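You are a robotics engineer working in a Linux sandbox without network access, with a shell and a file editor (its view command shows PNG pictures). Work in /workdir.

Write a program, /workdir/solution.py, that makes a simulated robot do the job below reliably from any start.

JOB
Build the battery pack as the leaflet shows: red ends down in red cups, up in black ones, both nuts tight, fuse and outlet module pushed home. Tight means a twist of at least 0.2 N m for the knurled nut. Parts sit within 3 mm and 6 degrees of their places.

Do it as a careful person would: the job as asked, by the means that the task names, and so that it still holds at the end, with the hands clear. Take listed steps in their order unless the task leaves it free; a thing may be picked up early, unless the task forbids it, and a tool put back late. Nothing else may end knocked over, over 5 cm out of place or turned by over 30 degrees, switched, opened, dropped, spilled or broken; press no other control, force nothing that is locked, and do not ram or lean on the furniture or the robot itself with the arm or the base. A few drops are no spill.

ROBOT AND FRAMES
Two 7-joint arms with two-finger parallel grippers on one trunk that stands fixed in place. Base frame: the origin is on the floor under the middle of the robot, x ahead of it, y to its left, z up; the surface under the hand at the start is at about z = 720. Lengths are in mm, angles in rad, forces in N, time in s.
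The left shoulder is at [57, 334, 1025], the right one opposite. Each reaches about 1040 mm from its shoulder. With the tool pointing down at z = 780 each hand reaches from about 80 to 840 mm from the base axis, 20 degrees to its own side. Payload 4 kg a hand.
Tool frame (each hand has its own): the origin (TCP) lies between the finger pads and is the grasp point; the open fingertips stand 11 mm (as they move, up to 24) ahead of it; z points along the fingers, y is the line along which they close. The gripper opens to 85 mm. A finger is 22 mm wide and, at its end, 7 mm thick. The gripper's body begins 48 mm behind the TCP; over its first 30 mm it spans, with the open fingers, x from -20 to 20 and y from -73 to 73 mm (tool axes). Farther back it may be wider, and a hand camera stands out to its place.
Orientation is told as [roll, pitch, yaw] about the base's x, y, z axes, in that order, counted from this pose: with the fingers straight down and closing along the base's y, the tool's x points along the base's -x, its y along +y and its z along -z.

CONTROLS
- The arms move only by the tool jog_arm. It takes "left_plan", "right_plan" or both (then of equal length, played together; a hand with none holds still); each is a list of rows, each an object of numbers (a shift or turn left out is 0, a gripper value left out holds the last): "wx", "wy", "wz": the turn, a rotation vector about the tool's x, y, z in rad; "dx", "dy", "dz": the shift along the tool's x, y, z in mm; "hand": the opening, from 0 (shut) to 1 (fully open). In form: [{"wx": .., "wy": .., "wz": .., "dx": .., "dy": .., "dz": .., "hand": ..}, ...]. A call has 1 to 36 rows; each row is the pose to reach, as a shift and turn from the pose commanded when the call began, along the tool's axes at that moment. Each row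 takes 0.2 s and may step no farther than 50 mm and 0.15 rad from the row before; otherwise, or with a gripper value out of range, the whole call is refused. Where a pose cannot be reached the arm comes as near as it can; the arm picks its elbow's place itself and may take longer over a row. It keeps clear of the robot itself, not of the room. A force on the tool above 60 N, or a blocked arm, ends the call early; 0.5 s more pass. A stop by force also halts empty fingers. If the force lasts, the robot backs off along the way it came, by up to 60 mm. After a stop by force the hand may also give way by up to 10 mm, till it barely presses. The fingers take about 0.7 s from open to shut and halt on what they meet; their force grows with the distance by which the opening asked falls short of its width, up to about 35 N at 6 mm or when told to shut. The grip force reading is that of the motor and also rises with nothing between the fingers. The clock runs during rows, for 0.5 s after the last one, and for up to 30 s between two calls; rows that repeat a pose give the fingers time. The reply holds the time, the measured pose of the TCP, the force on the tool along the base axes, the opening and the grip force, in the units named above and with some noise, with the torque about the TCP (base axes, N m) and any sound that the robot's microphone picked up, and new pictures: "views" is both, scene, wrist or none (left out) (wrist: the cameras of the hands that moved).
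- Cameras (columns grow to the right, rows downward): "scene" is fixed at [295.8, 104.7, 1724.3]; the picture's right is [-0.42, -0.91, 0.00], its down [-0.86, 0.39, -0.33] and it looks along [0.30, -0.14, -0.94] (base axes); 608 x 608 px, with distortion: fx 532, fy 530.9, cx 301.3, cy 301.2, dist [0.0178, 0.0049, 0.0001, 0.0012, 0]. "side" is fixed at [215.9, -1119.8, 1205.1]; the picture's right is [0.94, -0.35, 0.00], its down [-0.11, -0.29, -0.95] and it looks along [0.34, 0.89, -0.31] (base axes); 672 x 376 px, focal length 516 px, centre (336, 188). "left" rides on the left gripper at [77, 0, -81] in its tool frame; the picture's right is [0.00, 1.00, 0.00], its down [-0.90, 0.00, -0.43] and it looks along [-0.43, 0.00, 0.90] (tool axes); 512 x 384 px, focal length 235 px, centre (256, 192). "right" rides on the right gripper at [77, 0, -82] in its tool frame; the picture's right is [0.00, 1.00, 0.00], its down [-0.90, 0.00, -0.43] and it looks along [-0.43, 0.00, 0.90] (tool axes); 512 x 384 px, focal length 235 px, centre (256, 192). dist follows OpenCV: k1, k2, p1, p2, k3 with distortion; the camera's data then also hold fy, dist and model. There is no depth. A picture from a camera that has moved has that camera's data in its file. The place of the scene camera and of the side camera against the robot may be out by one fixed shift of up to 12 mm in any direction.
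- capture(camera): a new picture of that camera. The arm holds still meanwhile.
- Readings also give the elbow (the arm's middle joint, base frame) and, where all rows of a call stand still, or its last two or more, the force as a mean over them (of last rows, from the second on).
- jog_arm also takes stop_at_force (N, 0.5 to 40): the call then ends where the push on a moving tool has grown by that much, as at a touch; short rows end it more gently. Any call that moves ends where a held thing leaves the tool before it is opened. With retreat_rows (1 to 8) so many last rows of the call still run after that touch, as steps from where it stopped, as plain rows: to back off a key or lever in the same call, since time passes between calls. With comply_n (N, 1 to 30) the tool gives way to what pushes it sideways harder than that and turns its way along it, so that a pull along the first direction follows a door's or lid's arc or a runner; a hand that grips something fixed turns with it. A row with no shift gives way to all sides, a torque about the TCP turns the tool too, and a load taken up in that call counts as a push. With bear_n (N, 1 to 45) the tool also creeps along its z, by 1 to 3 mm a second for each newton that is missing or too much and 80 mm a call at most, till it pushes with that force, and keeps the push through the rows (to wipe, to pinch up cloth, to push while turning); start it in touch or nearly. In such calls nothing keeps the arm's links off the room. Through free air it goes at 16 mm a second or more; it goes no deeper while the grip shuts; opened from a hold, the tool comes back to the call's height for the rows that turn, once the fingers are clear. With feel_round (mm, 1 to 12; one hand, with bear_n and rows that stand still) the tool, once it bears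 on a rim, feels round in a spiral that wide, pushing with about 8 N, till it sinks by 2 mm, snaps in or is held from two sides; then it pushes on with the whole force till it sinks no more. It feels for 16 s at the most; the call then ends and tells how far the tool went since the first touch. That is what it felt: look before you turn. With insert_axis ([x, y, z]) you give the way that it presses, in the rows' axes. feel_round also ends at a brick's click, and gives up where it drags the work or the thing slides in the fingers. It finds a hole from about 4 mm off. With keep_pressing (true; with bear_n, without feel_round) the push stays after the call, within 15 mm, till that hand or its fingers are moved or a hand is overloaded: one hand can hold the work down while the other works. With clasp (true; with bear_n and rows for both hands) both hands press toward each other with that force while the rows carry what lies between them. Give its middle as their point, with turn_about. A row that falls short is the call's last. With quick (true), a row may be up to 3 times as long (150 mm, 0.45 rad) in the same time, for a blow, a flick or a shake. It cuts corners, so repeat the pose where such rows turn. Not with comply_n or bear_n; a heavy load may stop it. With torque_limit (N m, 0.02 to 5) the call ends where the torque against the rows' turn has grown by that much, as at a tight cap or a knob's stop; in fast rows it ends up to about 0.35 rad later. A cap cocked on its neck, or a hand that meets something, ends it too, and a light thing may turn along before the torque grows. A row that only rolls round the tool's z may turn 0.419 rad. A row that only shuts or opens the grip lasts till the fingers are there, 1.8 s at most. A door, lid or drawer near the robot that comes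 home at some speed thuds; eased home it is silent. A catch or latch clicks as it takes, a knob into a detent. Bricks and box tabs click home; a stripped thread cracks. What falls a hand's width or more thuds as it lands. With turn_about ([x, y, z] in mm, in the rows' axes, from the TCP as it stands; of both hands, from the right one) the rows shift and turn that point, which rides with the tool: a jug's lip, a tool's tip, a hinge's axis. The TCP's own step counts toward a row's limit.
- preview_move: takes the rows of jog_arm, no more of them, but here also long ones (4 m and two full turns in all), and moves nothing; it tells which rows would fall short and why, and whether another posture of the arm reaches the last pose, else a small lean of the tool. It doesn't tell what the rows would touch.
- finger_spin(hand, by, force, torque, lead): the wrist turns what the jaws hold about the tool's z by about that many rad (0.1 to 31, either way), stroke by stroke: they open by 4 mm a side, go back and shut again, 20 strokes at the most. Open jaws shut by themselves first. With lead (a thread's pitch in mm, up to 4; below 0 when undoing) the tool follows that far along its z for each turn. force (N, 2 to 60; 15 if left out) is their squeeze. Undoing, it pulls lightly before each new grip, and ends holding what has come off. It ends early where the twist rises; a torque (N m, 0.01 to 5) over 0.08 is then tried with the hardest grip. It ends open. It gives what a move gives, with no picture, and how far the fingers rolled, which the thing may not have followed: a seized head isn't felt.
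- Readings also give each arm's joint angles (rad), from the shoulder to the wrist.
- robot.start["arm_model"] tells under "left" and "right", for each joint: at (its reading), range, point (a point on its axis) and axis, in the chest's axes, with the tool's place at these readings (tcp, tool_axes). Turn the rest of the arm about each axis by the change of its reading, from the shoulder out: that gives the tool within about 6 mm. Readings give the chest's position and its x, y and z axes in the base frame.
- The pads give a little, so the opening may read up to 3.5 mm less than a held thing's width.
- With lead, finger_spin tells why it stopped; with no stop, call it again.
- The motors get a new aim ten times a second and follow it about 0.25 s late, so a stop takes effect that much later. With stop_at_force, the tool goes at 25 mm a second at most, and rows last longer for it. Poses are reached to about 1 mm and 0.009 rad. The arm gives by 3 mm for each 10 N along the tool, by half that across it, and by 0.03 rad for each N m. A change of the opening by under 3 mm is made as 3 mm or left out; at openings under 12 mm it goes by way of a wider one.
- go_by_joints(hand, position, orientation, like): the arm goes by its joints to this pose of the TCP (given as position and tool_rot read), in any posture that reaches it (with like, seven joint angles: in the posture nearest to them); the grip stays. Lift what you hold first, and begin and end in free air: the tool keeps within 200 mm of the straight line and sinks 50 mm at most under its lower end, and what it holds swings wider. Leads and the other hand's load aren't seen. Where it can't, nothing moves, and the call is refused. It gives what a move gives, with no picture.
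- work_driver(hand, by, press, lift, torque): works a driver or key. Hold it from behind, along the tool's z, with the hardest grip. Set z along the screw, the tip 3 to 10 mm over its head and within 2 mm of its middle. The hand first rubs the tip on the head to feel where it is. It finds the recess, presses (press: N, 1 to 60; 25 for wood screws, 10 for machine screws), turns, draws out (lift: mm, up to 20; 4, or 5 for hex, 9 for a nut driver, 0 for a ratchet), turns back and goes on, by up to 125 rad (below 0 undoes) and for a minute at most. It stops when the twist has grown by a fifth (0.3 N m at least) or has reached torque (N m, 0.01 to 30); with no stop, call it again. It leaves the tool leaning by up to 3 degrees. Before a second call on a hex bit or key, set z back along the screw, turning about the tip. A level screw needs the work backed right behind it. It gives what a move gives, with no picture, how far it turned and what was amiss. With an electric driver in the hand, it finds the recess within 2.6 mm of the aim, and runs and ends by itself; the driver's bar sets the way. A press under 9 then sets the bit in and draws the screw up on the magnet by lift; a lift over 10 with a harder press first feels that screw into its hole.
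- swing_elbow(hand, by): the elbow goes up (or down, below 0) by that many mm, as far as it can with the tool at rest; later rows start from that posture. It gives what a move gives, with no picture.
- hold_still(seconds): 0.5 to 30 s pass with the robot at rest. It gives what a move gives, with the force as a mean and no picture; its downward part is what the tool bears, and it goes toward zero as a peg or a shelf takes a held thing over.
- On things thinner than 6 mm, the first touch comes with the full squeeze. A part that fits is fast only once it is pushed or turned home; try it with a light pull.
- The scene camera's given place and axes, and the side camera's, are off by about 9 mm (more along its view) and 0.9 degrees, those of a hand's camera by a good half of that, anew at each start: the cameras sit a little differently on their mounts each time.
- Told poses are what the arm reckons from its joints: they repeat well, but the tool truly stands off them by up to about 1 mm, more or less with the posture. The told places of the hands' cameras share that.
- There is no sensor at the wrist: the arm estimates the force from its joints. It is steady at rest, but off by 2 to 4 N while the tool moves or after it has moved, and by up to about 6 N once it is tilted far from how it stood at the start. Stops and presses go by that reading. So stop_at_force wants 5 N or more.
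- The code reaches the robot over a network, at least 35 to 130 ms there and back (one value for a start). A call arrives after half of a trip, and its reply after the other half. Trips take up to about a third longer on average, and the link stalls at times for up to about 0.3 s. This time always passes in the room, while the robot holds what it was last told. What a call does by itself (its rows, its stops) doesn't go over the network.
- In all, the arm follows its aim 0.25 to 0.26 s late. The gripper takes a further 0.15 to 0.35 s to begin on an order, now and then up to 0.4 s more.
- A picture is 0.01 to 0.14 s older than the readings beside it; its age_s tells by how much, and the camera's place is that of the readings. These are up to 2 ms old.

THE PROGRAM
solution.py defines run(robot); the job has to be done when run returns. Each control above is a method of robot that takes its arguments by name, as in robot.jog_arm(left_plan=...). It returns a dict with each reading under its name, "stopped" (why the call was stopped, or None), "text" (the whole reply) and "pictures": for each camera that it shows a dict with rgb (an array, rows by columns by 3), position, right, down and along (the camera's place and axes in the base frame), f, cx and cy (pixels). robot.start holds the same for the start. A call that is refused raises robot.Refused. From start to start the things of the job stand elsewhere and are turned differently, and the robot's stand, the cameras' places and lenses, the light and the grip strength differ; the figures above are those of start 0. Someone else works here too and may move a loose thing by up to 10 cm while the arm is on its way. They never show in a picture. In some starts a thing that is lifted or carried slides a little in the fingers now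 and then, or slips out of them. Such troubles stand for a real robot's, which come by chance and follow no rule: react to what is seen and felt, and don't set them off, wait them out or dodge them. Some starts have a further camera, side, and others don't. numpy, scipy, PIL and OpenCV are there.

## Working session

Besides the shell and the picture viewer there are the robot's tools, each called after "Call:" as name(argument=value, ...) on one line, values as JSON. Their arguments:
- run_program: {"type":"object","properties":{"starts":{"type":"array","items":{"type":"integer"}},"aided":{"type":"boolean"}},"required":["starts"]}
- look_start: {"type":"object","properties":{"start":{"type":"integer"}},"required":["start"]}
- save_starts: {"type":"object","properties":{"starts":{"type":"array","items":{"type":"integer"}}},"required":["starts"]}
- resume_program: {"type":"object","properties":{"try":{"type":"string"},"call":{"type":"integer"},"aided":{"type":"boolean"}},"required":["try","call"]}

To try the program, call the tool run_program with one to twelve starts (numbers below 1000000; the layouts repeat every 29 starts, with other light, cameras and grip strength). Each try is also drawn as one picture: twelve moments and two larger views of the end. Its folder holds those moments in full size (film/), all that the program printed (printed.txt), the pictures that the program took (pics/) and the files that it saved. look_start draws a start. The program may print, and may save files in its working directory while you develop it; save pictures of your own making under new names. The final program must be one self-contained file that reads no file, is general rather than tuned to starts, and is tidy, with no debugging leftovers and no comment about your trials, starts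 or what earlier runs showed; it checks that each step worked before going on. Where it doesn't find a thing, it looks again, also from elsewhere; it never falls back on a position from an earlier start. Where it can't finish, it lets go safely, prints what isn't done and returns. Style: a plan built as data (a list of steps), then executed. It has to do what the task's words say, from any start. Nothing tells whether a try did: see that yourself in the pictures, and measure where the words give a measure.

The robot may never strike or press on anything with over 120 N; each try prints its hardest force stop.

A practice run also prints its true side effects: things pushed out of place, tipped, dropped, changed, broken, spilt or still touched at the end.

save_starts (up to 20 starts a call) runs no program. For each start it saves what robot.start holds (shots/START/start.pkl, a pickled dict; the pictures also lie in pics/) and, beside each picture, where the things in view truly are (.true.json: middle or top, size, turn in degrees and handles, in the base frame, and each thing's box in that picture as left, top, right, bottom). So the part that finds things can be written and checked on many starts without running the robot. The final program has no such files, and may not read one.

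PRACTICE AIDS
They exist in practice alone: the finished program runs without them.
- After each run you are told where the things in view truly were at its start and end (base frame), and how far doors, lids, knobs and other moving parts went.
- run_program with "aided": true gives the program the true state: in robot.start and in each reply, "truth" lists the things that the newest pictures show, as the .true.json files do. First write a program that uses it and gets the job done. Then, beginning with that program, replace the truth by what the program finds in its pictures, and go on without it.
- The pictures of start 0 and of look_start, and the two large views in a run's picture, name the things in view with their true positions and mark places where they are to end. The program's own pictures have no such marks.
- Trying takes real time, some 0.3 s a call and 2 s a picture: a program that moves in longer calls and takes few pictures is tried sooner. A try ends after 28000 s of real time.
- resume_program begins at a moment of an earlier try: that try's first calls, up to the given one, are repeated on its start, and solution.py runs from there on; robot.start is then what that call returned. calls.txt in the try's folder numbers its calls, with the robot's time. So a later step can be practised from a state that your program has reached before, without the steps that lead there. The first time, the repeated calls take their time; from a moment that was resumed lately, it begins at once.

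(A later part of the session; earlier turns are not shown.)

```bash
cd /workdir; cat src/10_geometry.py src/20_shapes.py
```

```text
import functools
import itertools
from collections import namedtuple

import cv2
import numpy as np
from scipy import ndimage
from scipy.spatial.transform import Rotation

# ---------------------------------------------------------------------------
# Geometry. Poses are 4 x 4 matrices; lengths are in mm.
# ---------------------------------------------------------------------------

X, Y, Z = np.eye(3)
norm = np.linalg.norm
inv = np.linalg.inv


def unit(v):
    return np.asarray(v, float) / (norm(v, axis=-1, keepdims=True) + 1e-12)


def pose(position=(0, 0, 0), axes=None):
    T = np.eye(4)
    T[:3, 3] = position
    if axes is not None:
        T[:3, :3] = axes
    return T


def shift(x=0.0, y=0.0, z=0.0):
    return pose((x, y, z))


def twist(v):
    """The pose with shift v[:3] and rotation vector v[3:]."""
    return pose(v[:3], cv2.Rodrigues(np.array(v[3:], float))[0])


def untwist(T):
    return np.r_[T[:3, 3], Rotation.from_matrix(T[:3, :3]).as_rotvec()]


def turn(axis, degrees):
    return twist(np.r_[0, 0, 0, unit(axis) * np.radians(degrees)])


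def about(point, T):
    """The motion T, taken about a point instead of the origin."""
    return pose(point) @ T @ pose(-np.asarray(point, float))


def apply(T, points):
    return np.asarray(points, float) @ T[:3, :3].T + T[:3, 3]


def angle(a, b):
    return float(np.degrees(np.arccos(np.clip(unit(a) @ unit(b), -1, 1))))


def gap(A, B):
    """Distance (mm) and angle (degrees) between two poses."""
    v = untwist(inv(A) @ B)
    return norm(v[:3]), np.degrees(norm(v[3:]))


def aligning(a, b):
    """The least turn that takes direction a to direction b."""
    axis = np.cross(a, b)
    return turn(axis if norm(axis) > 1e-6 else np.cross(a, [0.3, 0.5, 0.8]), angle(a, b))


def between(A, B, shares, extra=0):
    """Poses on the way from A to B: z swings the shortest way, and the roll about it takes `extra` more turns."""
    relative = inv(A) @ B
    swing = aligning(Z, relative[:3, 2])
    rolled = inv(swing) @ relative
    swing, roll = untwist(swing)[3:], np.degrees(np.arctan2(rolled[1, 0], rolled[0, 0])) + 360 * extra
    return np.array([A @ twist(share * np.r_[relative[:3, 3], swing]) @ turn(Z, share * roll) for share in shares])


def spaced(low, high, step):
    """Middles of equal pieces, about `step` long, of a span."""
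    n = max(1, int(round((high - low) / step)))
    return low + (np.arange(n) + 0.5) * (high - low) / n


def grid(*spans):
    """Every combination of one value from each span, as rows."""
    return np.stack(np.meshgrid(*spans, indexing="ij"), -1).reshape(-1, len(spans)).astype(float)


def ramp(value, low, high):
    """0 at `low`, 1 at `high`, and level beyond them."""
    return np.clip((value - low) / (high - low), 0, 1)


Solid = namedtuple("Solid", "round frame half colour")


def box(x, y, length, width, low, high, colour=None):
    return Solid(False, shift(x, y, (low + high) / 2), np.array([length, width, high - low]) / 2, colour)


def cylinder(x, y, radius, low, high, colour=None):
    return Solid(True, shift(x, y, (low + high) / 2), np.array([radius, radius, (high - low) / 2]), colour)


def moved(T, solids):
    return [s._replace(frame=T @ s.frame) for s in solids]


class Solids:
    """A set of boxes and cylinders that answers distance and line-of-sight questions."""

    def __init__(self, solids):
        self.items = list(solids)
        frames = np.array([s.frame for s in self.items]).reshape(-1, 4, 4)
        self.axes, self.centres = frames[:, :3, :3], frames[:, :3, 3]
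        self.half = np.array([s.half for s in self.items]).reshape(-1, 3)
        self.round = np.array([s.round for s in self.items], bool)
        self.extent = np.einsum("mij,mj->mi", np.abs(self.axes), self.half)

    def bounds(self):
        return (self.centres - self.extent).min(0), (self.centres + self.extent).max(0)

    def near(self, low, high):
        return np.flatnonzero(((self.centres + self.extent > low) & (self.centres - self.extent < high)).all(1))

    def local(self, points, which):
        return (points[None] - self.centres[which, None]) @ self.axes[which]

    def distance(self, points, cap=15.0):
        """Signed distance from each point to the nearest solid, `cap` at most."""
        least = np.full(len(points), float(cap))
        if not len(points):
            return least
        for i in self.near(points.min(0) - cap, points.max(0) + cap):
            close = np.flatnonzero((np.abs(points - self.centres[i]) < self.extent[i] + cap).all(1))
            q = np.abs((points[close] - self.centres[i]) @ self.axes[i])
            if self.round[i]:
                q = np.c_[np.hypot(q[:, 0], q[:, 1]) - self.half[i, 0], q[:, 2] - self.half[i, 2]]
            else:
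                q = q - self.half[i]
            least[close] = np.minimum(least[close], norm(np.maximum(q, 0), axis=1) + np.minimum(q.max(1), 0))
        return least

    def hides(self, points, eye, grow=0.0):
        """Which points have a solid (grown by `grow`) between themselves and the eye."""
        if not len(points):
            return np.zeros(0, bool)
        which = self.near(np.minimum(points.min(0), eye) - 5, np.maximum(points.max(0), eye) + 5)
        start = self.local(points, which)
        ray = self.local(eye[None], which) - start
        ray[np.abs(ray) < 1e-9] = 1e-9
        half = np.maximum(self.half[which, None] + grow, 1e-3)
        a, b = (-half - start) / ray, (half - start) / ray
        enter, leave = np.minimum(a, b).max(2), np.maximum(a, b).min(2)
        square = (ray[..., :2] ** 2).sum(2)
        middle = -(ray[..., :2] * start[..., :2]).sum(2) / square
        spread = middle ** 2 - ((start[..., :2] ** 2).sum(2) - half[..., 0] ** 2) / square
        spread = np.sign(spread) * np.sqrt(np.abs(spread))
        is_round = self.round[which, None]
        enter = np.where(is_round, np.maximum(enter, middle - spread), enter)
        leave = np.where(is_round, np.minimum(leave, middle + spread), leave)
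        return (np.maximum(enter, 0) < np.minimum(leave, 1)).any(0)


def circle(radius, z=0.0, step=2.0):
    """Rows of point, tangent and inward direction round a level circle."""
    a = spaced(0, 2 * np.pi, min(step / radius, 0.6))
    c, s, o = np.cos(a), np.sin(a), np.zeros_like(a)
    return np.c_[radius * c, radius * s, z + o, -s, c, o, -c, -s, o]


def line(a, b, inward, step=2.0):
    """Rows of point, tangent and inward direction along a line."""
    a, b = np.array(a, float), np.array(b, float)
    length = norm(b - a)
    trim = min(1.0, length / 4)
    t = spaced(trim, length - trim, max(step, length / 40))[:, None]
    return np.c_[a + t * unit(b - a), 0 * t + unit(b - a), 0 * t + unit(inward)]


def carried(T, rows):
    """Rows of a point and some directions, moved by T."""
    out = (rows.reshape(-1, 3) @ T[:3, :3].T).reshape(rows.shape)
    out[:, :3] += T[:3, 3]
    return out


def solid_edges(solid):
    """The edges of a solid, one array of rows for each."""
    h = solid.half
    if solid.round:
        edges = [circle(h[0], z) for z in (-h[2], h[2])]
        for rows in edges:
            rows[:, 6:] = unit(-rows[:, :3] / h ** 2)
    else:
        corners = [np.array(c) for c in itertools.product((-1, 1), repeat=3)]
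        edges = [line(a * h, b * h, -a - b) for a, b in itertools.combinations(corners, 2) if (a != b).sum() == 1]
    return [carried(solid.frame, rows) for rows in edges]


def solid_flanks(solid, eye):
    """The two straight outlines that a cylinder shows to an eye."""
    x, y, _ = (eye - solid.frame[:3, 3]) @ solid.frame[:3, :3]
    radius, _, half = solid.half
    if np.hypot(x, y) < 1.05 * radius:
        return []
    turns = np.arctan2(y, x) + np.array([-1, 1]) * np.arccos(radius / np.hypot(x, y))
    feet = radius * np.c_[np.cos(turns), np.sin(turns), [0, 0]]
    return [carried(solid.frame, line(foot - half * Z, foot + half * Z, -foot)) for foot in feet]


def solid_skin(solid, step):
    """Rows of point and outward normal, spread over the surface of a solid."""
    h, rows = solid.half, []
    if solid.round:
        ring = circle(h[0], 0, step)[:, :3]
        rows += [np.c_[ring + z * Z, ring / h[0]] for z in spaced(-h[2], h[2], step)]
        disc = np.vstack([circle(r, 0, step)[:, :3] for r in spaced(0, h[0], step)])
        rows += [np.c_[disc + side * h[2] * Z, 0 * disc + side * Z] for side in (-1, 1)]
    else:
        for k, side in itertools.product(range(3), (-1, 1)):
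            points = grid(*([side * h[k]] if i == k else spaced(-h[i], h[i], step) for i in range(3)))
            rows.append(np.c_[points, 0 * points + side * np.eye(3)[k]])
    return carried(solid.frame, np.vstack(rows))


def solid_hull(solid, step):
    """Points on the surface of a solid, its edges and corners among them."""
    spans = [np.linspace(-h, h, int(np.ceil(2 * h / step)) + 1) for h in solid.half]
    if solid.round:
        ring = circle(solid.half[0], 0, step)[:, :3]
        points = np.vstack([ring + z * Z for z in spans[2]] + [ring / 2 + z * Z for z in spans[2][[0, -1]]])
    else:
        points = grid(*spans)
        points = points[(np.abs(points) > solid.half - 1e-6).any(1)]
    return apply(solid.frame, points)


# ---------------------------------------------------------------------------
# Shapes. Each has its origin under its middle, and lies as it does in the
# finished pack, whose long axis is y.
# ---------------------------------------------------------------------------

COLOURS = (None, "mat", "wood", "blue", "red", "green", "yellow", "orange", "white", "grey", "metal", "knurl", "black")
TABLE_HEIGHT = 720.0
MAT_THICKNESS = 12.0


def bore(x, y, z, radius, colour):
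    """The rim of a round hole, or of a spot, in a level face of the given colour."""
    return carried(shift(x, y), circle(radius, z) * np.repeat([1, 1, -1], 3)), colour


def slot(x, y, z, length, width, colour):
    """The rim of an oblong hole in a level face of the given colour."""
    corners = [np.array([i * length / 2, j * width / 2, 0]) for i, j in ((1, 1), (-1, 1), (-1, -1), (1, -1))]
    rows = [line(corners[i - 1], corners[i], corners[i - 1] + corners[i]) for i in range(4)]
    return carried(shift(x, y, z), np.vstack(rows)), colour


UPRIGHT, UPSIDE_DOWN, ON_SIDE, ON_END = np.eye(4), turn(Y, 180), turn(Y, 90), turn(X, 90)
ROUND = 0


class Shape:
    """Solids and face marks, with the samples by which the cameras know them.

    `rests` are the ways it can lie; `fold` is how often it repeats in a turn about its z (ROUND: always);
    `reversible`: it may be turned end over end; `handle` tells by which solid it is held, if not by all.
    """

    def __init__(self, name, solids, marks=(), rests=(UPRIGHT,), fold=2, step=3.0, reversible=False, handle=None):
        self.name, self.solids, self.rests, self.fold = name, solids, rests, fold
        self.body, self.handle = Solids(solids), Solids(solids if handle is None else [solids[handle]])
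        self.low, self.high = self.body.bounds()
        self.middle, self.radius = (self.low + self.high) / 2, norm(self.high - self.low) / 2
        self.twins = np.array([about(self.middle, way) @ turn(Z, yaw) for way in (UPRIGHT, UPSIDE_DOWN)[:1 + reversible]
                               for yaw in np.arange(0, 360, 15 if fold == ROUND else 360 / fold)])
        self.edges = [(rows, s.colour) for s in solids for rows in solid_edges(s)] + list(marks)
        skins = [solid_skin(s, step) for s in solids]
        skin = np.vstack(skins)
        colour = np.concatenate([np.full(len(rows), COLOURS.index(s.colour)) for rows, s in zip(skins, solids)])
        bare = self.body.distance(skin[:, :3] + 0.3 * skin[:, 3:]) > 0.1
        self.skin, self.skin_colour = skin[bare & (colour > 0)], colour[bare & (colour > 0)]
        self.hull = np.vstack([solid_hull(s, step) for s in solids])
        self.core = self.skin[:, :3] - 2.5 * self.skin[:, 3:]

    def outline(self, eye):
        """Edge samples as seen from an eye: their rows, their colours and the edge that each lies on."""
        edges = self.edges + [(rows, s.colour) for s in self.solids if s.round for rows in solid_flanks(s, eye)]
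        counts = [len(rows) for rows, _ in edges]
        colours = np.repeat([COLOURS.index(colour) for _, colour in edges], counts)
        return np.vstack([rows for rows, _ in edges]), colours, np.repeat(np.arange(len(edges)), counts)

    def resting(self, rest, x, y, yaw, floor):
        """Its pose when it lies in that way on a level floor, with its middle over x, y."""
        turned = turn(Z, yaw) @ rest @ pose(-self.middle)
        return shift(x, y, floor - apply(turned, self.hull)[:, 2].min()) @ turned

    def yaws(self, rest, step):
        """The turns about the vertical that differ when it lies in that way."""
        if abs(rest[2, 2]) < 0.5:
            return spaced(0, 360, step)
        return np.zeros(1) if self.fold == ROUND else spaced(0, 360 / self.fold, step)


RINGS = [(x, y) for x in (40, 115) for y in (180, 235, 290, 345)]
MAT = Shape(
    "mat",
    [box(0, 0, 340, 800, 0, 12, "mat"), cylinder(-110, -170, 8, 12, 31, "white")]
    + [cylinder(x, y, 14.4, 12, 24.5, "white") for x, y in RINGS]
    + [cylinder(-75, y, 2.8, 12, 26) for y in (285, 345)],
    [bore(x, y, 24.5, 9.8, "white") for x, y in RINGS],
    fold=1, step=8,
)
LEAFLET_FOOT = Shape("leaflet", [box(0, 0, 8, 420, 0, 1, "white")], step=6)
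CUPS = [(x, y, colour) for y, colour in ((40.5, "black"), (13.5, "red"), (-13.5, "black"), (-40.5, "red"))
        for x in (18, -18)]
RODS = (78, -78)
ROD_TOP = 114.0
BASE = Shape(
    "base",
    [box(0, 0, 80, 190, 0, 9.7, "grey")]
    + [cylinder(x, y, 12.5, 9.7, 22.5, colour) for x, y, colour in CUPS]
    + [cylinder(0, y, 3, 9.7, ROD_TOP) for y in RODS],
    [bore(x, y, 22.2, 9.5, colour) for x, y, colour in CUPS],
    fold=1, step=5,
)
CELL = Shape(
    "cell",
    [cylinder(0, 0, 8.9, 0, 52.4, "green"), cylinder(0, 0, 9, 52.4, 64.2, "red"), cylinder(0, 0, 4, 64.2, 65)],
    rests=(UPRIGHT, UPSIDE_DOWN, ON_SIDE), fold=ROUND,
)
SLEEVE = Shape(
    "sleeve", [cylinder(0, 0, 8, 0, 55, "metal")], [bore(0, 0, z, 3.4, "metal") for z in (0, 55)],
    rests=(UPRIGHT, ON_SIDE), fold=ROUND, reversible=True,
)
PINS = ((4.5, 40.5), (-4.5, 40.5), (0, 13.5), (0, -13.5), (4.5, -40.5), (-4.5, -40.5))
HOLDER = Shape(
    "holder",
    [box(0, 0, 59, 180, 0, 10, "yellow")] + [cylinder(0, y, 9, 10, 20, "yellow") for y in RODS]
    + [cylinder(x, y, 1.5, 10, 24) for x, y in PINS],
    [bore(x, y, 10, 9.8, "yellow") for x, y, _ in CUPS] + [bore(0, y, 20, 3.4, "yellow") for y in RODS],
    step=5, handle=0,
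)
RED_LINK, BLACK_LINK = (
    Shape(colour + " link", [box(0, 0, 56, 24, 0, 10, colour)], [bore(x, 0, 10, 2.2, colour) for x in (-4.5, 4.5)])
    for colour in ("red", "black")
)
BLUE_LINK = Shape(
    "blue link", [box(0, 0, 56, 51, 0, 10, "blue")], [bore(0, y, 10, 2.2, "blue") for y in (-13.5, 13.5)], step=4
)
FUSE_SOCKET, OUTLET_SOCKET = (0, 27, 24), (0, -18, 17.5)
BOARD = Shape(
    "board",
    [box(0, 0, 57, 180, 0, 5.3, "green"), box(0, 27, 24, 26, 5.3, 24, "black"), box(0, -18, 36, 44, 5.3, 17.5, "black")],
    [bore(0, y, 5.3, 3.4, "green") for y in RODS],
    fold=1, step=5, handle=2,
)
NUT = Shape(
    "nut", [cylinder(0, 0, 7, 0, 3), cylinder(0, 0, 13, 3, 15, "knurl")],
    [bore(0, 0, z, 3, "metal") for z in (0, 15)],
    rests=(UPRIGHT, UPSIDE_DOWN, ON_SIDE), fold=ROUND, step=2, handle=1,
)
FUSE = Shape(
    "fuse", [box(0, 0, 15.2, 21.2, 0, 14, "orange"), cylinder(0, 0, 2.5, -16.5, 0, "metal")],
    rests=(ON_SIDE, ON_END, UPSIDE_DOWN), step=2, handle=0,
)
OUTLET = Shape(
    "outlet",
    [box(0, 0, 29.5, 35.7, 0, 19.5, "white")] + [cylinder(x, y, 1.2, -9.7, 0) for x in (-8, 8) for y in (-10, 10)],
    [slot(x, 0, 19.5, 5, 12, "white") for x in (-4.5, 4.5)],
    rests=(UPRIGHT, UPSIDE_DOWN, ON_SIDE, ON_END), handle=0,
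)


def fingertip(opening):
    """How far the fingertips stand ahead of the TCP."""
    return np.sqrt(57.5 ** 2 - (opening / 2 - 5.7) ** 2) - 33.1


def pads(opening):
    tip = fingertip(opening)
    return [box(0, side * (opening / 2 + 3.75), 22, 7.5, tip - 37.5, tip, "black") for side in (-1, 1)]


def pad_outlines(opening):
    """The pads as the hand's own camera sees them: their bevels leave only these edges sharp."""
    shape, tip = Shape("pads", pads(opening), step=10), fingertip(opening)
    shape.body, shape.edges = Solids([]), []
    for side in (-1, 1):
        for a, b, inward, step, colour in (
            ((-10.25, 0, -32), (-10.25, 0, -3), (1, 1, 0), 1, "black"),
            ((-8, 0, -0.25), (7, 0, -0.25), (0, 1, -1), 1, "black"),
            ((11, 0.5, -2.8), (11, 6.5, -2.8), (-1, 0, -1), 0.4, "black"),
            ((11, 1.8, -34), (11, 1.8, -5), -Y, 2, None),
            ((11, 7, -34), (11, 7, -4), -Y, 2, None),
        ):
            rows = carried(shift(0, opening / 2, tip), line(a, b, inward, step))
            shape.edges.append((rows * np.tile([1, side, 1], 3), colour))
    return shape


def gripper(opening):
    """The solids of a hand, in its tool frame."""
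    tip, half = fingertip(opening), opening / 2
    backs = [(18, 5, 13, 5, 22), (20, 5, 19, 22, 36), (28, 1, 32, 36, 58)]
    fingers = [box(0, side * (half + (inner + outer) / 2), wide, outer - inner, tip - last, tip - first)
               for wide, inner, outer, first, last in backs for side in (-1, 1)]
    return pads(opening) + fingers + [
        *(box(0, side * (half + 15), 40, 30, tip - 70, tip - 46) for side in (-1, 1)),
        box(0, 0, 40, 124 + opening / 4, -95, min(tip - 58, -55)),
        cylinder(0, 0, 40, -200, -72),
        cylinder(0, 0, 48, -355, -200),
        box(-42, 0, 26, 42, -132, -82),
        box(83, 0, 40, 34, -118, -80),
        box(62, 0, 50, 90, -178, -112),
    ]
```

```bash
cd /workdir; cat src/30_vision.py
```

```text
# ---------------------------------------------------------------------------
# Vision. Shapes are laid over the pictures of the hand cameras and moved
# until their edges and colours agree with them.
# ---------------------------------------------------------------------------

MAT_COLOUR = np.array([0.43, 0.58, 0.69], np.float32)


def sample(image, pixels, method=cv2.INTER_LINEAR):
    """Image values at an array of (column, row) pairs; 0 outside the image."""
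    flat = np.asarray(pixels, np.float32).reshape(-1, 2)
    padded = np.full((-(-max(len(flat), 1) // 1024) * 1024, 2), -9, np.float32)
    padded[:len(flat)] = flat
    values = cv2.remap(image, padded.reshape(-1, 1024, 2), None, method)
    return values.reshape((-1,) + image.shape[2:])[:len(flat)].reshape(pixels.shape[:-1] + image.shape[2:])


def balanced(rgb):
    """A picture scaled so that the mat has its standard colour."""
    image = rgb.astype(np.float32) / 255
    hue, saturation, value = cv2.split(cv2.cvtColor(image[::3, ::3], cv2.COLOR_RGB2HSV))
    mat = (hue > 188) & (hue < 222) & (saturation > 0.2) & (value > 0.25)
    if mat.sum() < 200:
        return image
    red, green, blue = np.median(image[::3, ::3][mat], axis=0)
    return image * (MAT_COLOUR / np.array([red, green, blue if blue < 0.98 else max(blue, 1.19 * green)], np.float32))


def colour_maps(image):
    """For each of COLOURS, how well each pixel agrees with it."""
    hue, saturation, value = cv2.split(cv2.cvtColor(cv2.GaussianBlur(image, (0, 0), 0.5), cv2.COLOR_RGB2HSV))

    def tint(middle, width, soft, pale, rich):
        off = np.abs((hue - middle + 180) % 360 - 180)
        return ramp(off, width + soft, width) * ramp(saturation, pale, rich) * ramp(value, 0.06, 0.12)

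    plain = ramp(saturation, 0.30, 0.20)
    ripple = cv2.GaussianBlur(np.abs(value - cv2.GaussianBlur(value, (0, 0), 1.5)), (0, 0), 2)
    grey, tan = plain * ramp(value, 0.1, 0.2), tint(42, 14, 8, 0.1, 0.2) * ramp(saturation, 0.56, 0.42)
    maps = {
        None: np.full_like(hue, 0.6),
        "mat": tint(205, 9, 7, 0.17, 0.27),
        "wood": tint(32, 10, 8, 0.2, 0.3) * ramp(saturation, 0.66, 0.58),
        "blue": tint(230, 15, 4, 0.15, 0.25),
        "red": tint(358, 11, 6, 0.15, 0.3),
        "green": tint(128, 30, 20, 0.15, 0.3),
        "yellow": np.maximum(tint(50, 8, 6, 0.3, 0.42), tint(58, 7, 5, 0.14, 0.24)),
        "orange": tint(21, 7, 5, 0.48, 0.6),
        "white": plain * ramp(value, 0.3, 0.45),
        "grey": grey,
        "metal": np.maximum(grey, 0.4 * tan),
        "knurl": np.maximum(np.maximum(grey, 0.6 * tan), ramp(ripple, 0.025, 0.05)),
        "black": ramp(saturation * value, 0.12, 0.07) * ramp(value, 0.62, 0.48),
    }
    return np.vstack([maps[colour] for colour in COLOURS]).astype(np.float32)


class Thing:
    """Something with a pose that pictures can correct: a part, a camera on its mount, the error of a view."""

    def __init__(self, shape=None, place=None):
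        self.shape, self.pose = shape, np.eye(4) if place is None else place
        self.askew, self.gripped = False, None

    @property
    def middle(self):
        return apply(self.pose, self.shape.middle)

    @property
    def solids(self):
        return moved(self.pose, self.shape.solids)


class View:
    """One picture of a hand camera, with the pose of the tool and the opening at that moment."""

    def __init__(self, picture, mount, tool, opening):
        self.mount, self.tool, self.opening, self.error = mount, tool, opening, Thing()
        self.focal, self.centre = picture["f"], np.array([picture["cx"], picture["cy"]]) - 0.5
        image = balanced(picture["rgb"])
        self.size = np.array(image.shape[1::-1])
        self.colours = colour_maps(image)
        smooth = cv2.GaussianBlur(image, (0, 0), 0.6)
        across, down = (cv2.Scharr(smooth, cv2.CV_32F, *order, scale=1 / 32) for order in ((1, 0), (0, 1)))
        self.tensor = np.dstack([np.einsum("ijk,ijk->ij", a, b)
                                 for a, b in ((across, across), (across, down), (down, down))])
        self.faint = max(0.025, 3 * float(np.sqrt(np.median(self.tensor[::4, ::4, 0]))))
        self.cover_hand()

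    @property
    def hand(self):
        """Where the tool truly was."""
        return self.tool @ self.error.pose

    @property
    def frame(self):
        return self.hand @ self.mount.pose

    def pixels(self, local):
        return local[..., :2] / np.maximum(local[..., 2:], 5) * self.focal + self.centre

    def project(self, points):
        return self.pixels(apply(inv(self.frame), points))

    def cover_hand(self):
        """Marks the pixels that the hand's own fingers and the picture's border leave free."""
        self.free = 1 - self.stencil(moved(self.hand, gripper(self.opening)[:11]), 2)
        self.free[:4] = self.free[-4:] = self.free[:, :4] = self.free[:, -4:] = 0

    def stencil(self, solids, grow):
        """The pixels that some solids cover, grown by so many."""
        covered = np.zeros(self.size[::-1], np.uint8)
        for solid in solids:
            local = apply(inv(self.frame), solid_hull(solid, 40))
            if (local[:, 2] > 10).any():
                pixels = self.pixels(local[local[:, 2] > 10]).round().astype(np.int32)
                cv2.fillConvexPoly(covered, cv2.convexHull(pixels), 1)
        return cv2.dilate(covered, np.ones((2 * grow + 1,) * 2, np.uint8))

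    def unclaimed(self, solids):
        """The free pixels that none of the solids covers."""
        return self.free & (1 - self.stencil(solids, 1))

    def shows(self, pixels):
        return sample(self.free, pixels, cv2.INTER_NEAREST) > 0

    def colour(self, pixels, colours):
        """How well the pixels agree with the colours; these are indices that broadcast against them."""
        lookup = np.clip(pixels, 0, self.size - 1)
        lookup[..., 1] += colours * self.size[1]
        return sample(self.colours, lookup)

    def contrast(self, pixels, normals, method=cv2.INTER_LINEAR):
        """The strength of the edges that cross the given normals at the pixels."""
        xx, xy, yy = np.moveaxis(sample(self.tensor, pixels, method), -1, 0)
        a, b = normals[:, :1], normals[:, 1:]
        return np.maximum(a * a * xx + 2 * a * b * xy + b * b * yy, 0) / np.sqrt(np.maximum(xx + yy, 1e-6))


class Trace:
    """What one view should show of one thing: its visible edge samples and surface samples."""

    def __init__(self, view, thing, others=None, carried_along=False, most=450):
        self.view, self.thing, self.carried_along = view, thing, carried_along
        shape, place = thing.shape, self.place()
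        eye = apply(inv(place), view.frame[:3, 3])

        def visible(points):
            world = apply(place, points)
            seen = view.shows(view.project(world)) if shape.name != "pads" else np.ones(len(points), bool)
            seen[seen] = ~shape.body.hides(points[seen], eye, -0.12)
            if others is not None:
                seen[seen] = ~others.hides(world[seen], view.frame[:3, 3], -0.12)
            return np.flatnonzero(seen)

        rows, colours, edges = shape.outline(eye)
        keep = visible(rows[:, :3])
        keep = keep[np.linspace(0, len(keep) - 1, min(len(keep), most)).astype(int)]
        self.rows, self.row_colour, self.edge = rows[keep], colours[keep], edges[keep]
        facing = (unit(eye - shape.skin[:, :3]) * shape.skin[:, 3:]).sum(1)
        front = np.flatnonzero(facing > 0.2)
        keep = front[visible(shape.skin[front, :3])]
        self.share = facing[keep].sum() / max(facing[front].sum(), 1e-6)
        keep = keep[np.linspace(0, len(keep) - 1, min(len(keep), most // 3)).astype(int)]
        self.skin, self.skin_colour = shape.skin[keep, :3], shape.skin_colour[keep]
        self.facing = facing[keep] / (np.bincount(self.skin_colour)[self.skin_colour] + 15)
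        self.scale = view.focal / norm(eye - shape.middle)
        self.weight = self.share * min(self.scale, 1.5) ** 2

    def place(self):
        """The thing's pose in the base frame. One that the hand carries along has its pose in the tool frame."""
        return self.view.hand @ self.thing.pose if self.carried_along else self.thing.pose

    def laid(self):
        """The edge samples in the camera's frame, their pixels, and their normals there, which point inward."""
        rows = carried(inv(self.view.frame) @ self.place(), self.rows)
        pixels = self.view.pixels(rows[:, :3])
        along, inward = (self.view.pixels(rows[:, :3] + 0.1 * rows[:, i:i + 3]) - pixels for i in (3, 6))
        normals = unit(along[:, ::-1] * [1, -1])
        return rows[:, :3], pixels, normals * np.where((normals * inward).sum(1) < 0, -1, 1)[:, None]

    def support(self, pixels, normals, contrast):
        """How much the picture speaks for the edges at the pixels (samples by trials)."""
        inside = self.view.colour(pixels + 1.4 * normals[:, None], self.row_colour[:, None])
        return contrast / (contrast + 2 * self.view.faint) * (0.25 + 0.75 * inside)

    def rate(self, motions):
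        """A score for each of some motions of the thing, given as 4 x 4 matrices in the base frame."""
        into = inv(self.view.frame) @ motions @ self.place()

        def pixels(points):
            return self.view.pixels(np.einsum("mij,nj->nmi", into[:, :3, :3], points, optimize=True) + into[:, :3, 3])

        normals, edge = self.laid()[2], pixels(self.rows[:, :3])
        edges = self.support(edge, normals, self.view.contrast(edge, normals)).sum(0) / max(len(self.rows), 1)
        colours = self.facing @ self.view.colour(pixels(self.skin), self.skin_colour[:, None])
        return edges + 0.5 * colours / max(self.facing.sum(), 1e-6)

    def match(self, reach):
        """For each sample: its point, the gradient of its distance from the picture's edge, that distance, a weight."""
        local, pixels, normals = self.laid()
        steps = np.arange(-reach - 1, reach + 1.1, 0.5)
        across = pixels[:, None] + steps[:, None] * normals[:, None]
        contrast = self.view.contrast(across, normals, cv2.INTER_CUBIC)
        inner = contrast[:, 2:-2]
        peaks = (inner >= contrast[:, 1:-3]) & (inner > contrast[:, 3:-1])
        support = peaks * self.support(across[:, 2:-2], normals, inner)
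        best = (support * np.exp(-0.7 * (steps[2:-2] / reach) ** 2)).argmax(1)
        each = np.arange(len(best))
        before, top, after = (contrast[each, best + i] for i in (0, 2, 4))
        found = steps[best + 2] + np.clip(0.5 * (before - after) / np.minimum(before - 2 * top + after, -1e-6), -1, 1)
        depth = local[:, 2:]
        gradient = np.c_[normals, -(normals * local[:, :2] / depth).sum(1)] * self.view.focal / depth
        points, directions = np.hsplit(carried(self.view.frame, np.c_[local, gradient]), 2)
        return points, directions, -found, support[each, best] ** 2

    def agreement(self):
        """The shares of the edges and of the colours that the picture bears out."""
        _, _, distance, weight = self.match(1.5)
        edges = (ramp(weight, 0.01, 0.12) * np.exp(-0.5 * (distance / 0.9) ** 2)).sum() / max(len(weight), 1)
        colours = self.view.colour(self.view.project(apply(self.place(), self.skin)), self.skin_colour)
        return np.array([edges, self.facing @ colours / max(self.facing.sum(), 1e-6)])


class Freedom:
    """Lets a fit move some things as one: `spread` is how far they may be off (mm, degrees) in the axes of `frame`.

    `off` is the motion by which they have been moved already.
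    """

    def __init__(self, things, frame, spread, off=np.eye(4)):
        self.things, self.frame = things, frame
        self.spread = np.array(spread, float) * np.repeat([1, np.pi / 180], 3) + 1e-9
        self.state = untwist(off) / self.spread

    def step(self, by):
        self.state = self.state + by
        for thing in self.things:
            thing.pose = self.frame @ twist(by * self.spread) @ inv(self.frame) @ thing.pose

    def lever(self, trace):
        """The frame (in the base frame) in which it moves the trace's samples against the picture, and the sense."""
        view = trace.view
        if trace.thing in self.things:
            return (view.hand @ self.frame if trace.carried_along else self.frame), 1
        if view.mount in self.things or (view.error in self.things and not trace.carried_along):
            return view.tool @ self.frame, -1
        return None


def adjust(traces, freedoms, reaches):
    """Moves what is free until the traces' edges lie on those of the pictures, seeking ever nearer by."""
    size = 6 * len(freedoms)
    for reach in reaches:
        terms = []
        for trace in traces:
            points, directions, distance, weight = trace.match(reach)
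            columns, slopes = [], []
            for i, freedom in enumerate(freedoms):
                lever = freedom.lever(trace)
                if lever is not None:
                    point, direction = np.hsplit(carried(inv(lever[0]), np.c_[points, directions]), 2)
                    slopes.append(lever[1] * np.c_[direction, np.cross(point, direction)] * freedom.spread)
                    columns += range(6 * i, 6 * i + 6)
            if columns:
                terms.append((columns, np.hstack(slopes), distance, weight))
        state, step = np.concatenate([freedom.state for freedom in freedoms]), np.zeros(size)
        for tolerance in (reach / 2, reach / 3, reach / 4):
            matrix, vector = np.eye(size), state.copy()
            for columns, slope, distance, weight in terms:
                trust = 2 * weight / (1 + ((distance + slope @ step[columns]) / tolerance) ** 2)
                matrix[np.ix_(columns, columns)] += slope.T @ (slope * trust[:, None])
                vector[columns] += slope.T @ (trust * distance)
            step = -np.linalg.solve(matrix, vector)
        for freedom, by in zip(freedoms, step.reshape(-1, 6)):
            freedom.step(by)


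def motions(frame, *spans):
    """Motions for every combination of shifts (mm) and turns (degrees) in the axes of a frame."""
    rows = grid(*spans)
    local = np.tile(np.eye(4), (len(rows), 1, 1))
    local[:, :3, :3], local[:, :3, 3] = Rotation.from_rotvec(rows[:, 3:], degrees=True).as_matrix(), rows[:, :3]
    return frame @ local @ inv(frame)


def either_way(far, step):
    return np.arange(-int(far / step), int(far / step) + 1) * float(step)


def agreement(traces):
    """Edge and colour agreement over some traces, the nearer and fuller ones counting more."""
    weights = np.array([trace.weight for trace in traces])
    return weights @ np.array([trace.agreement() for trace in traces]).reshape(-1, 2) / max(weights.sum(), 1e-6)
```

```bash
cd /workdir; cat src/35_search.py src/40_scene.py src/45_relief.py
```

```text
def traces_of(thing, views, others=None, count=5):
    """The thing's traces in the views that show it best."""
    middle = thing.middle
    views = sorted((v for v in views if (middle - v.frame[:3, 3]) @ v.frame[:3, 2] > 20),
                   key=lambda v: norm(middle - v.frame[:3, 3]) * (1 if v.shows(v.project(middle[None]))[0] else 3))
    traces = []
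    for view in views:
        trace = Trace(view, thing, others)
        if len(trace.rows) >= 12 and trace.share > 0.1:
            traces.append(trace)
        if len(traces) == count:
            break
    return traces


def climb(thing, traces, trials):
    """Applies that one of some motions which the traces rate highest."""
    thing.pose = trials[sum(trace.weight * trace.rate(trials) for trace in traces).argmax()] @ thing.pose


def merit(scores):
    """One figure for edge and colour agreement."""
    return float(scores[0] * (0.4 + 0.6 * scores[1]))


class Volume:
    """A block of space in voxels: how well each agrees with each colour, over all views that show it.

    Pixels that the `known` solids account for are left out. `floor` gives the height of the floor under points.
    """

    def __init__(self, views, low, high, step, known=(), floor=None):
        spans = [np.arange(a, b + 1e-6, step) for a, b in zip(low, high)]
        self.low, self.step, self.size = np.array(low, float), step, np.array([len(span) for span in spans])
        self.points = grid(*spans).astype(np.float32)
        masks = [view.unclaimed(known) for view in views]
        filled = np.arange(len(self.points))
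        if floor:
            mat, wood = self.mean(views, masks, self.points, [COLOURS.index("mat"), COLOURS.index("wood")])
            filled = np.flatnonzero(mat + wood * (floor(self.points) == TABLE_HEIGHT) < 0.85)
        self.values = np.zeros((len(COLOURS), len(self.points) + 1), np.float32)
        self.values[1:, filled] = self.mean(views, masks, self.points[filled], range(1, len(COLOURS)))

    @staticmethod
    def mean(views, masks, points, colours):
        total, weights = np.zeros((len(colours), len(points)), np.float32), np.full(len(points), 0.3, np.float32)
        for view, mask in zip(views, masks):
            into = inv(view.frame).astype(np.float32)
            local = points @ into[:3, :3].T + into[:3, 3]
            pixels = local[:, :2] * (view.focal / np.maximum(local[:, 2:], 5)) + view.centre.astype(np.float32)
            seen = np.flatnonzero(sample(mask, pixels, cv2.INTER_NEAREST))
            weight = np.minimum(300 ** 2 / np.einsum("ij,ij->i", local[seen], local[seen]), 1.5)
            weights[seen] += weight
            for row, colour in zip(total, colours):
                row[seen] += weight * sample(view.colours[colour * view.size[1]:][:view.size[1]], pixels[seen])
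        return total / weights

    def lookup(self, seeds, offsets, colours):
        """Mean agreement with the colours at some offsets from each of the seed voxels."""
        steps = (offsets / self.step).round().astype(int)
        cells = np.array(np.unravel_index(seeds, self.size))[:, :, None] + steps.T[:, None]
        cells[2] = np.clip(cells[2], 0, self.size[2] - 1)
        inside = ((cells >= 0) & (cells < self.size[:, None, None])).all(0)
        flat = np.where(inside, (cells[0] * self.size[1] + cells[1]) * self.size[2] + cells[2], -1)
        return self.values[colours, flat].mean(1)

    def guesses(self, shape, places, floor=None):
        """Likely poses of a shape, in groups for up to so many places. `floor` gives the height under points."""
        main = np.bincount(shape.skin_colour).argmax()
        stride = 2 if shape.radius > 60 else 1
        coloured = np.flatnonzero(ndimage.maximum_filter(self.values[main, :-1].reshape(self.size), 3) > 0.3)
        coloured = coloured[(np.array(np.unravel_index(coloured, self.size))[:2] % stride == 0).all(0)]
        found = []
        for rest in shape.rests:
            lying = shape.resting(rest, 0, 0, 0, 0)
            skin = carried(lying, shape.skin)
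            core = np.random.default_rng(0).permutation(np.flatnonzero(skin[:, 5] > -0.5))[:int(30 + shape.radius)]
            anchor, colours = skin[core, :3].mean(0), shape.skin_colour[core]
            inner = skin[core, :3] - 1.5 * skin[core, 3:] - anchor
            outer = halo(apply(lying, shape.hull), 1.5 + 1.5 * self.step, anchor[2]) - anchor
            cells, points = coloured, self.points[coloured]
            if floor:
                points[:, 2] = floor(points) + anchor[2]
                level = np.abs(self.points[cells, 2] - points[:, 2]) <= self.step / 2
                cells, points = cells[level], points[level]
            for yaw in shape.yaws(rest, np.clip(np.degrees(stride * self.step / shape.radius), 1.5, 15)):
                spin = turn(Z, yaw)
                best = np.argsort(-self.lookup(cells, apply(spin, inner[:14]), colours[:14]))[:50 * places]
                scores = (self.lookup(cells[best], apply(spin, inner), colours)
                          - 0.7 * self.lookup(cells[best], apply(spin, outer), main))
                start = spin @ pose(-anchor) @ lying
                found += [(score, point, start) for score, point in zip(scores, points[best]) if score > 0.1]
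        return distinct(shape, found, places)


def halo(points, margin, height):
    """Points round the outline that some points have from above, `margin` outside it."""
    rays = circle(1, 0, 2 * np.pi / 24)[:, :3]
    outline = np.vstack([points[(points @ ray).argmax()] + margin * ray for ray in rays])
    outline = np.vstack([outline, outline[:1]])
    run = np.r_[0, np.cumsum(norm(np.diff(outline[:, :2], axis=0), axis=1))]
    at = spaced(0, run[-1], run[-1] / 32)
    return np.c_[np.interp(at, run, outline[:, 0]), np.interp(at, run, outline[:, 1]), 0 * at + height]


def mismatch(shape, A, B):
    """The angle between two orientations of a shape, leaving out the turns that its symmetry hides."""
    if shape.fold == ROUND:
        return angle(A[:3, 2], B[:3, 2])
    relative = A[:3, :3].T @ B[:3, :3]
    trace = max(np.trace(relative), relative[2, 2] - relative[0, 0] - relative[1, 1] if shape.fold == 2 else -1)
    return float(np.degrees(np.arccos(np.clip((trace - 1) / 2, -1, 1))))


def distinct(shape, found, places, ways=6):
    """Sorts scored guesses into places, and keeps the best few orientations of each."""
    groups, apart = [], max(14.0, 0.6 * np.sort(shape.high - shape.low)[1])
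    for score, point, start in sorted(found, key=lambda guess: -guess[0])[:4000]:
        group = next((g for g in groups if abs(g[1][0] - point[0]) < apart and abs(g[1][1] - point[1]) < apart), None)
        if group is None and len(groups) < places:
            groups.append((score, point, [pose(point) @ start]))
        elif group and len(group[2]) < ways and score > 0.6 * group[0]:
            if all(mismatch(shape, start, other) > 35 for other in group[2]):
                group[2].append(pose(point) @ start)
    return [poses for _, _, poses in groups]


# ---------------------------------------------------------------------------
# The scene: where everything is, as far as the pictures have shown it.
# ---------------------------------------------------------------------------

LEAFLET = Shape("leaflet", [box(1, 0, 2, 420, 0, 297, "white")], step=20)
LARGE_PARTS = (BASE, HOLDER, BOARD)
COLOURED_PARTS = (CELL,) * 8 + (RED_LINK, BLUE_LINK, BLACK_LINK, FUSE)
PALE_PARTS = (SLEEVE, SLEEVE, NUT, NUT, OUTLET)
PARTS = LARGE_PARTS + COLOURED_PARTS + PALE_PARTS
CREDIBLE = 0.4
VIEW_ERROR = np.array([0.6, 0.6, 0.4, 0.04, 0.04, 0.04])
FLAT, LOOSE, PLAY = (4, 4, 0, 0, 0, 10), (4, 4, 4, 6, 6, 10), (0.25, 0.25, 0.1, 0.1, 0.1, 0.15)
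GRIPPED, SLID = (0.4, 0.5, 0.25, 0.3, 0.6, 0.4), (2, 0.5, 2, 0.3, 3, 0.4)


def sight_fingers(mount, views):
    """Shifts a camera on its mount until the hand's pads lie where its pictures show them."""
    traces = [Trace(view, Thing(pad_outlines(view.opening)), carried_along=True) for view in views]
    for spans in ((either_way(12, 1.5), either_way(12, 1), either_way(24, 1.5)), (either_way(2, 0.5),) * 3):
        trials = motions(np.eye(4), *spans, [0], [0], [0])
        scores = sum(trace.rate(trace.view.tool @ trials @ inv(trace.view.tool)) for trace in traces[:2])
        mount.pose = inv(trials[scores.argmax()]) @ mount.pose
    adjust(traces, [Freedom([mount], mount.pose, [5, 5, 5, 0.05, 0.05, 0.05])], [2, 1.5])
    for view in views:
        view.cover_hand()
    return traces


def fit(thing, views, others, flat):
    """Fits a guess to the views, `flat` on its floor or in any attitude. Returns its merit."""
    shape = thing.shape
    traces = traces_of(thing, views, others, 4)
    if not traces:
        return 0.0
    near, swing = either_way(3, 1.5), np.degrees(2 / shape.radius) * np.arange(-2, 3)
    climb(thing, traces, motions(pose(thing.middle), either_way(10, 2.5), either_way(10, 2.5), [0], [0], [0], [0]))
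    upright = shape.fold == ROUND and abs(thing.pose[2, 2]) > 0.95
    climb(thing, traces, motions(pose(thing.middle), near, near, [0] if flat else near, [0], [0], [0] if upright else swing))
    if not flat:
        climb(thing, traces, motions(pose(thing.middle), [0], [0], near, 1.5 * swing, 1.5 * swing, [0]))
    freedom = Freedom([thing], pose(thing.middle), FLAT if flat else LOOSE)
    adjust(traces, [freedom], [3, 2, 2])
    traces = traces_of(thing, views, others, 4)
    adjust(traces, [freedom], [1.5])
    return merit(agreement(traces))


class Scene:
    """The mat, the leaflet and the parts whose places are known."""

    def __init__(self):
        self.mat, self.fixtures, self.things, self.pack = None, [], [], []

    def solids(self, *but):
        return self.fixtures + [solid for thing in self.things if thing not in but for solid in thing.solids]

    def one(self, shape):
        return next((thing for thing in self.things if thing.shape is shape), None)

    def floor(self, points):
        """The height of the mat or the table under some points."""
        on_mat = (np.abs(apply(inv(self.mat.pose), points)[..., :2]) < MAT.high[:2] + 4).all(-1)
        return TABLE_HEIGHT + MAT_THICKNESS * on_mat

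    @staticmethod
    def find_mat(views):
        for guess, *_ in Volume(views, (400, -700, 732), (950, 700, 732), 6).guesses(MAT, 1):
            mat = Thing(MAT, shift(z=TABLE_HEIGHT - guess[2, 3]) @ guess @ turn(Z, 0 if guess[0, 0] > 0 else 180))
            for across, along, swing in ((18, 0, 3), (0, 210, 0), (9, 9, 1.5), (0, 120, 0), (6, 6, 1)):
                traces = traces_of(mat, views, None, len(views))
                climb(mat, traces, motions(
                    mat.pose, either_way(across, 3), either_way(along, 3), [0], [0], [0], either_way(swing, 0.5)))
            return mat
        return None

    def find_leaflet(self, views):
        """The solids of the leaflet, which leans back from its foot behind the mat."""
        edge, middle = self.mat.middle[0] + MAT.high[0], self.mat.middle[1]
        volume = Volume(views, (edge + 10, middle - 550, 720.5), (edge + 320, middle + 550, 720.5), 2.5)
        for foot, *_ in volume.guesses(LEAFLET_FOOT, 1):
            foot = foot @ turn(Z, 0 if foot[0, 0] > 0 else 180) @ shift(-4)
            leaflet = Thing(LEAFLET, foot @ turn(Y, 22))
            traces = traces_of(leaflet, views, None, 10)
            climb(leaflet, traces, motions(
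                foot, either_way(4, 1), either_way(12, 3), [0], [0], either_way(9, 1.5), either_way(1, 0.5)))
            adjust(traces, [Freedom([leaflet], foot, [3, 10, 0, 0, 5, 1])], [5, 4, 3, 2])
            return moved(leaflet.pose, [box(10, 0, 20, 424, z, z + 12) for z in range(0, 300, 12)])
        return []

    def calibrate(self, views, pad_traces, rounds):
        """Fits the cameras' mounts, the errors of the views and the things to one another.

        Each round is a reach in pixels and the share of its usual error that a view may have.
        """
        things = [self.mat] + self.things
        traces = [trace for thing in things for trace in traces_of(
            thing, views, Solids(self.solids(thing)[len(self.fixtures):]), 12 if thing.shape.radius > 60 else 4)]
        freedoms = [Freedom([mount], mount.pose, [3, 3, 3, 0.6, 0.6, 0.6]) for mount in {view.mount for view in views}]
        freedoms += [Freedom([thing], pose(thing.middle), LOOSE if thing.askew else FLAT) for thing in things]
        for reach, share in rounds:
            errors = [Freedom([view.error], np.eye(4), share * VIEW_ERROR, view.error.pose) for view in views]
            adjust(traces + pad_traces, freedoms + errors, [reach])

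    def missing(self, shapes):
        left = list(shapes)
        for thing in self.things:
            if thing.shape in left:
                left.remove(thing.shape)
        return left

    def detect(self, views, shapes, low, high, spare, anywhere):
        """Adds those of the shapes that the views show in a block of space: flat on the floor, or `anywhere` in it."""
        volume = Volume(views, low, high, 3.5, self.solids()[1:], self.floor)
        others, found, wanted = Solids(self.solids()), [], list(shapes)
        for shape in dict.fromkeys(shapes):
            for group in volume.guesses(shape, shapes.count(shape) + spare, None if anywhere else self.floor):
                guesses = [Thing(shape, guess) for guess in group]
                scores = [fit(guess, views, others, not anywhere) for guess in guesses]
                found.append((max(scores), guesses[int(np.argmax(scores))]))
        for score, thing in sorted(found, key=lambda entry: -entry[0]):
            if thing.shape in wanted and score > CREDIBLE / 2:
                others, loose = Solids(self.solids()), Thing(thing.shape, thing.pose)
                better = fit(loose, views, others, False)
                thing.askew = anywhere or better > score + 0.1 and self.propped(loose)
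                if thing.askew:
                    score, thing.pose = better, loose.pose
                if score > CREDIBLE and others.distance(apply(thing.pose, thing.shape.core)).min() > -1.5:
                    wanted.remove(thing.shape)
                    self.things.append(thing)
        return wanted

    def propped(self, thing):
        """Whether it could be resting on more than one floor."""
        hull = apply(thing.pose, thing.shape.hull)
        edge = np.abs(np.abs(apply(inv(self.mat.pose), hull)[:, :2]) - MAT.high[:2]).min()
        return edge < 3 or Solids(self.solids(thing)[1:]).distance(hull).min() < 3

    def seek(self, views, shapes, low, high):
        """Detects shapes with ever more effort. Returns those that stay missing."""
        for spare, anywhere in ((2, False), (8, False), (6, True)):
            if shapes:
                shapes = self.detect(views, shapes, low, np.add(high, 90 * anywhere * Z), spare, anywhere)
        return shapes

    def take_in(self, views):
        """Builds the scene from views of the whole mat."""
        pad_traces = [trace for mount in {view.mount for view in views}
                      for trace in sight_fingers(mount, [view for view in views if view.mount is mount])]
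        self.mat = self.find_mat(views)
        self.calibrate(views, pad_traces, [(5, 0.02), (5, 0.02), (4, 0.05), (3, 0.1)])
        self.fixtures = self.mat.solids + self.find_leaflet(views)
        x, y, _ = self.mat.middle
        self.detect(views, LARGE_PARTS, (x - 190, y - 420, 737), (x + 190, y + 420, 762), 1, True)
        self.calibrate(views, pad_traces, [(4, 0.05), (3, 0.1), (3, 0.2), (2, 0.4)])
        for shapes in (COLOURED_PARTS, PALE_PARTS):
            self.seek(views, shapes, (x - 182, y - 470, 723), (x + 270, y + 480, 779))
        self.calibrate(views, pad_traces, [(2, 0.4), (2, 0.5), (1.5, 0.5)])
        self.pack = [self.one(BASE)]
        for thing in (self.one(HOLDER), self.one(BOARD)):
            self.fixtures += moved(shift(z=-8) @ thing.pose, [box(0, 0, 50, 140, 0, 7.5)])

    def follow(self, view, things, spread, hiding=()):
        """Corrects the pose of some things, as one, from a new view. Returns its merit."""
        def traces():
            made = [Trace(view, thing, Solids(self.solids(thing) + list(hiding))) for thing in things]
            return [trace for trace in made if len(trace.rows) >= 10]

        frame, seen = pose(np.mean([thing.middle for thing in things], 0)), traces()
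        if not seen:
            return 0.0
        near, swing = either_way(6, 1.5), either_way(2, 1) * 40 / max(40, things[0].shape.radius)
        trials = motions(frame, near, near, [0], [0], [0], swing)
        scores = sum(len(trace.rows) * trace.rate(trials) for trace in seen)
        if scores.max() > 1.15 * scores[len(scores) // 2]:
            for thing in things:
                thing.pose = trials[scores.argmax()] @ thing.pose
            seen = traces()
        freedoms = [Freedom([view.error], np.eye(4), VIEW_ERROR), Freedom(things, frame, spread)]
        freedoms += [Freedom([thing], pose(thing.middle), PLAY) for thing in things[1:]]
        adjust(seen, freedoms, [3, 2, 1.5, 1.5])
        return merit(np.average([trace.agreement() for trace in seen], 0, [len(trace.rows) for trace in seen]))

    def follow_load(self, view, load):
        """Corrects the pose of a held part in the tool frame, also where it has slid. Returns its merit."""
        frame, others = shift(z=fingertip(view.opening) - 8), Solids(self.solids())
        load.pose = load.gripped
        trace = Trace(view, load, others, True)
        trials = motions(frame, either_way(7, 1), [0], either_way(10, 1), [0], either_way(14, 2), [0])
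        scores = trace.rate(view.hand @ trials @ inv(view.hand))
        slid = scores.max() > 1.15 * scores[len(scores) // 2]
        if slid:
            load.pose = trials[scores.argmax()] @ load.pose
            trace = Trace(view, load, others, True)
        adjust([trace], [Freedom([load], frame, SLID if slid else GRIPPED)], [2, 1.5, 1.5])
        if slid:
            load.gripped = load.pose
        return merit(trace.agreement())

    def gone(self, view):
        """The loose things that a view should show well, and does not."""
        for thing in self.things:
            local = apply(inv(view.frame), thing.middle)
            if thing not in self.pack and norm(local) < 330 and local[2] > 0.7 * norm(local):
                trace = Trace(view, thing, Solids(self.solids(thing)))
                if trace.share > 0.7 and trace.agreement()[1] < 0.25 and merit(trace.agreement()) < 0.12:
                    yield thing


# ---------------------------------------------------------------------------
# Room for the hand: the scene as a map of heights.
# ---------------------------------------------------------------------------

@functools.cache
def hand_points(opening):
    """Points on the fingers and on the rest of a hand, in its tool frame."""
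    solids = gripper(opening)
    fingers = [solid_hull(solid, 6) for solid in solids[:2]] + [solid_hull(solid, 10) for solid in solids[2:6]]
    return np.vstack(fingers), np.vstack([solid_hull(solid, 15 if i < 5 else 24) for i, solid in enumerate(solids[6:])])


class Relief:
    """The heights of some solids over the table, on a grid of 1 mm."""

    LOW, SIZE = np.array([360, -780]), (800, 1560)

    def __init__(self, solids):
        self.layers, hulls = {}, [solid_hull(solid, 4 if solid.round else 1000) for solid in solids]
        self.patches = sorted(
            ((float(hull[:, 2].max()), cv2.convexHull((8 * (hull[:, :2] - self.LOW)[:, ::-1]).round().astype(np.int32)))
             for hull in hulls), key=lambda patch: patch[0])

    def heights(self, points, margin):
        """The greatest height within `margin` of each point."""
        if margin not in self.layers:
            layer = self.layers[margin] = np.full(self.SIZE, TABLE_HEIGHT, np.float32)
            for top, outline in self.patches:
                cv2.fillConvexPoly(layer, outline, top, shift=3)
                if margin:
                    cv2.polylines(layer, [outline], True, top, 2 * margin, shift=3)
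        x, y = (np.clip(points[..., i] - (self.LOW[i] - 0.5), 0, self.SIZE[i] - 1).astype(np.int32) for i in (0, 1))
        return self.layers[margin][x, y]

    def excess(self, poses, points, margin):
        """How far each pose would have to rise for the points that it carries to clear the relief by `margin` sideways."""
        rises = [np.zeros(0)]
        for start in range(0, len(poses), 300):
            some = poses[start:start + 300].astype(np.float32)
            world = points.astype(np.float32) @ some[:, :3, :3].transpose(0, 2, 1) + some[:, None, :3, 3]
            rises.append((self.heights(world, margin) - world[..., 2]).max(1))
        return np.concatenate(rises)

    def crowding(self, tools, width):
        """What it costs to stand at each tool pose and shut on, or open from, that width: infinite without room."""
        shut, ajar, wide = (hand_points(round(width + more)) for more in (0, 6, 12))
        costs = np.zeros(len(tools))
        for points, margin, gap_below, price in (
            (ajar[0], 1, 1.0, np.inf), (shut[0], 0, 1.0, np.inf), (wide[1], 6, 5, np.inf),
            (ajar[0], 3, 0.5, 1.0), (wide[0], 4, 0.5, 0.7), (wide[1], 16, 12, 0.7),
        ):
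            live = np.flatnonzero(np.isfinite(costs))
            costs[live[self.excess(tools[live], points, margin) > -gap_below]] += price
        return costs

    def slack(self, tool, width, most):
        """How much wider than a width the fingers can open there."""
        roomy = (more for more in range(most, 6, -2) if self.excess(tool[None], hand_points(round(width + more))[0], 3)[0] < 0)
        return next(roomy, 6)
```

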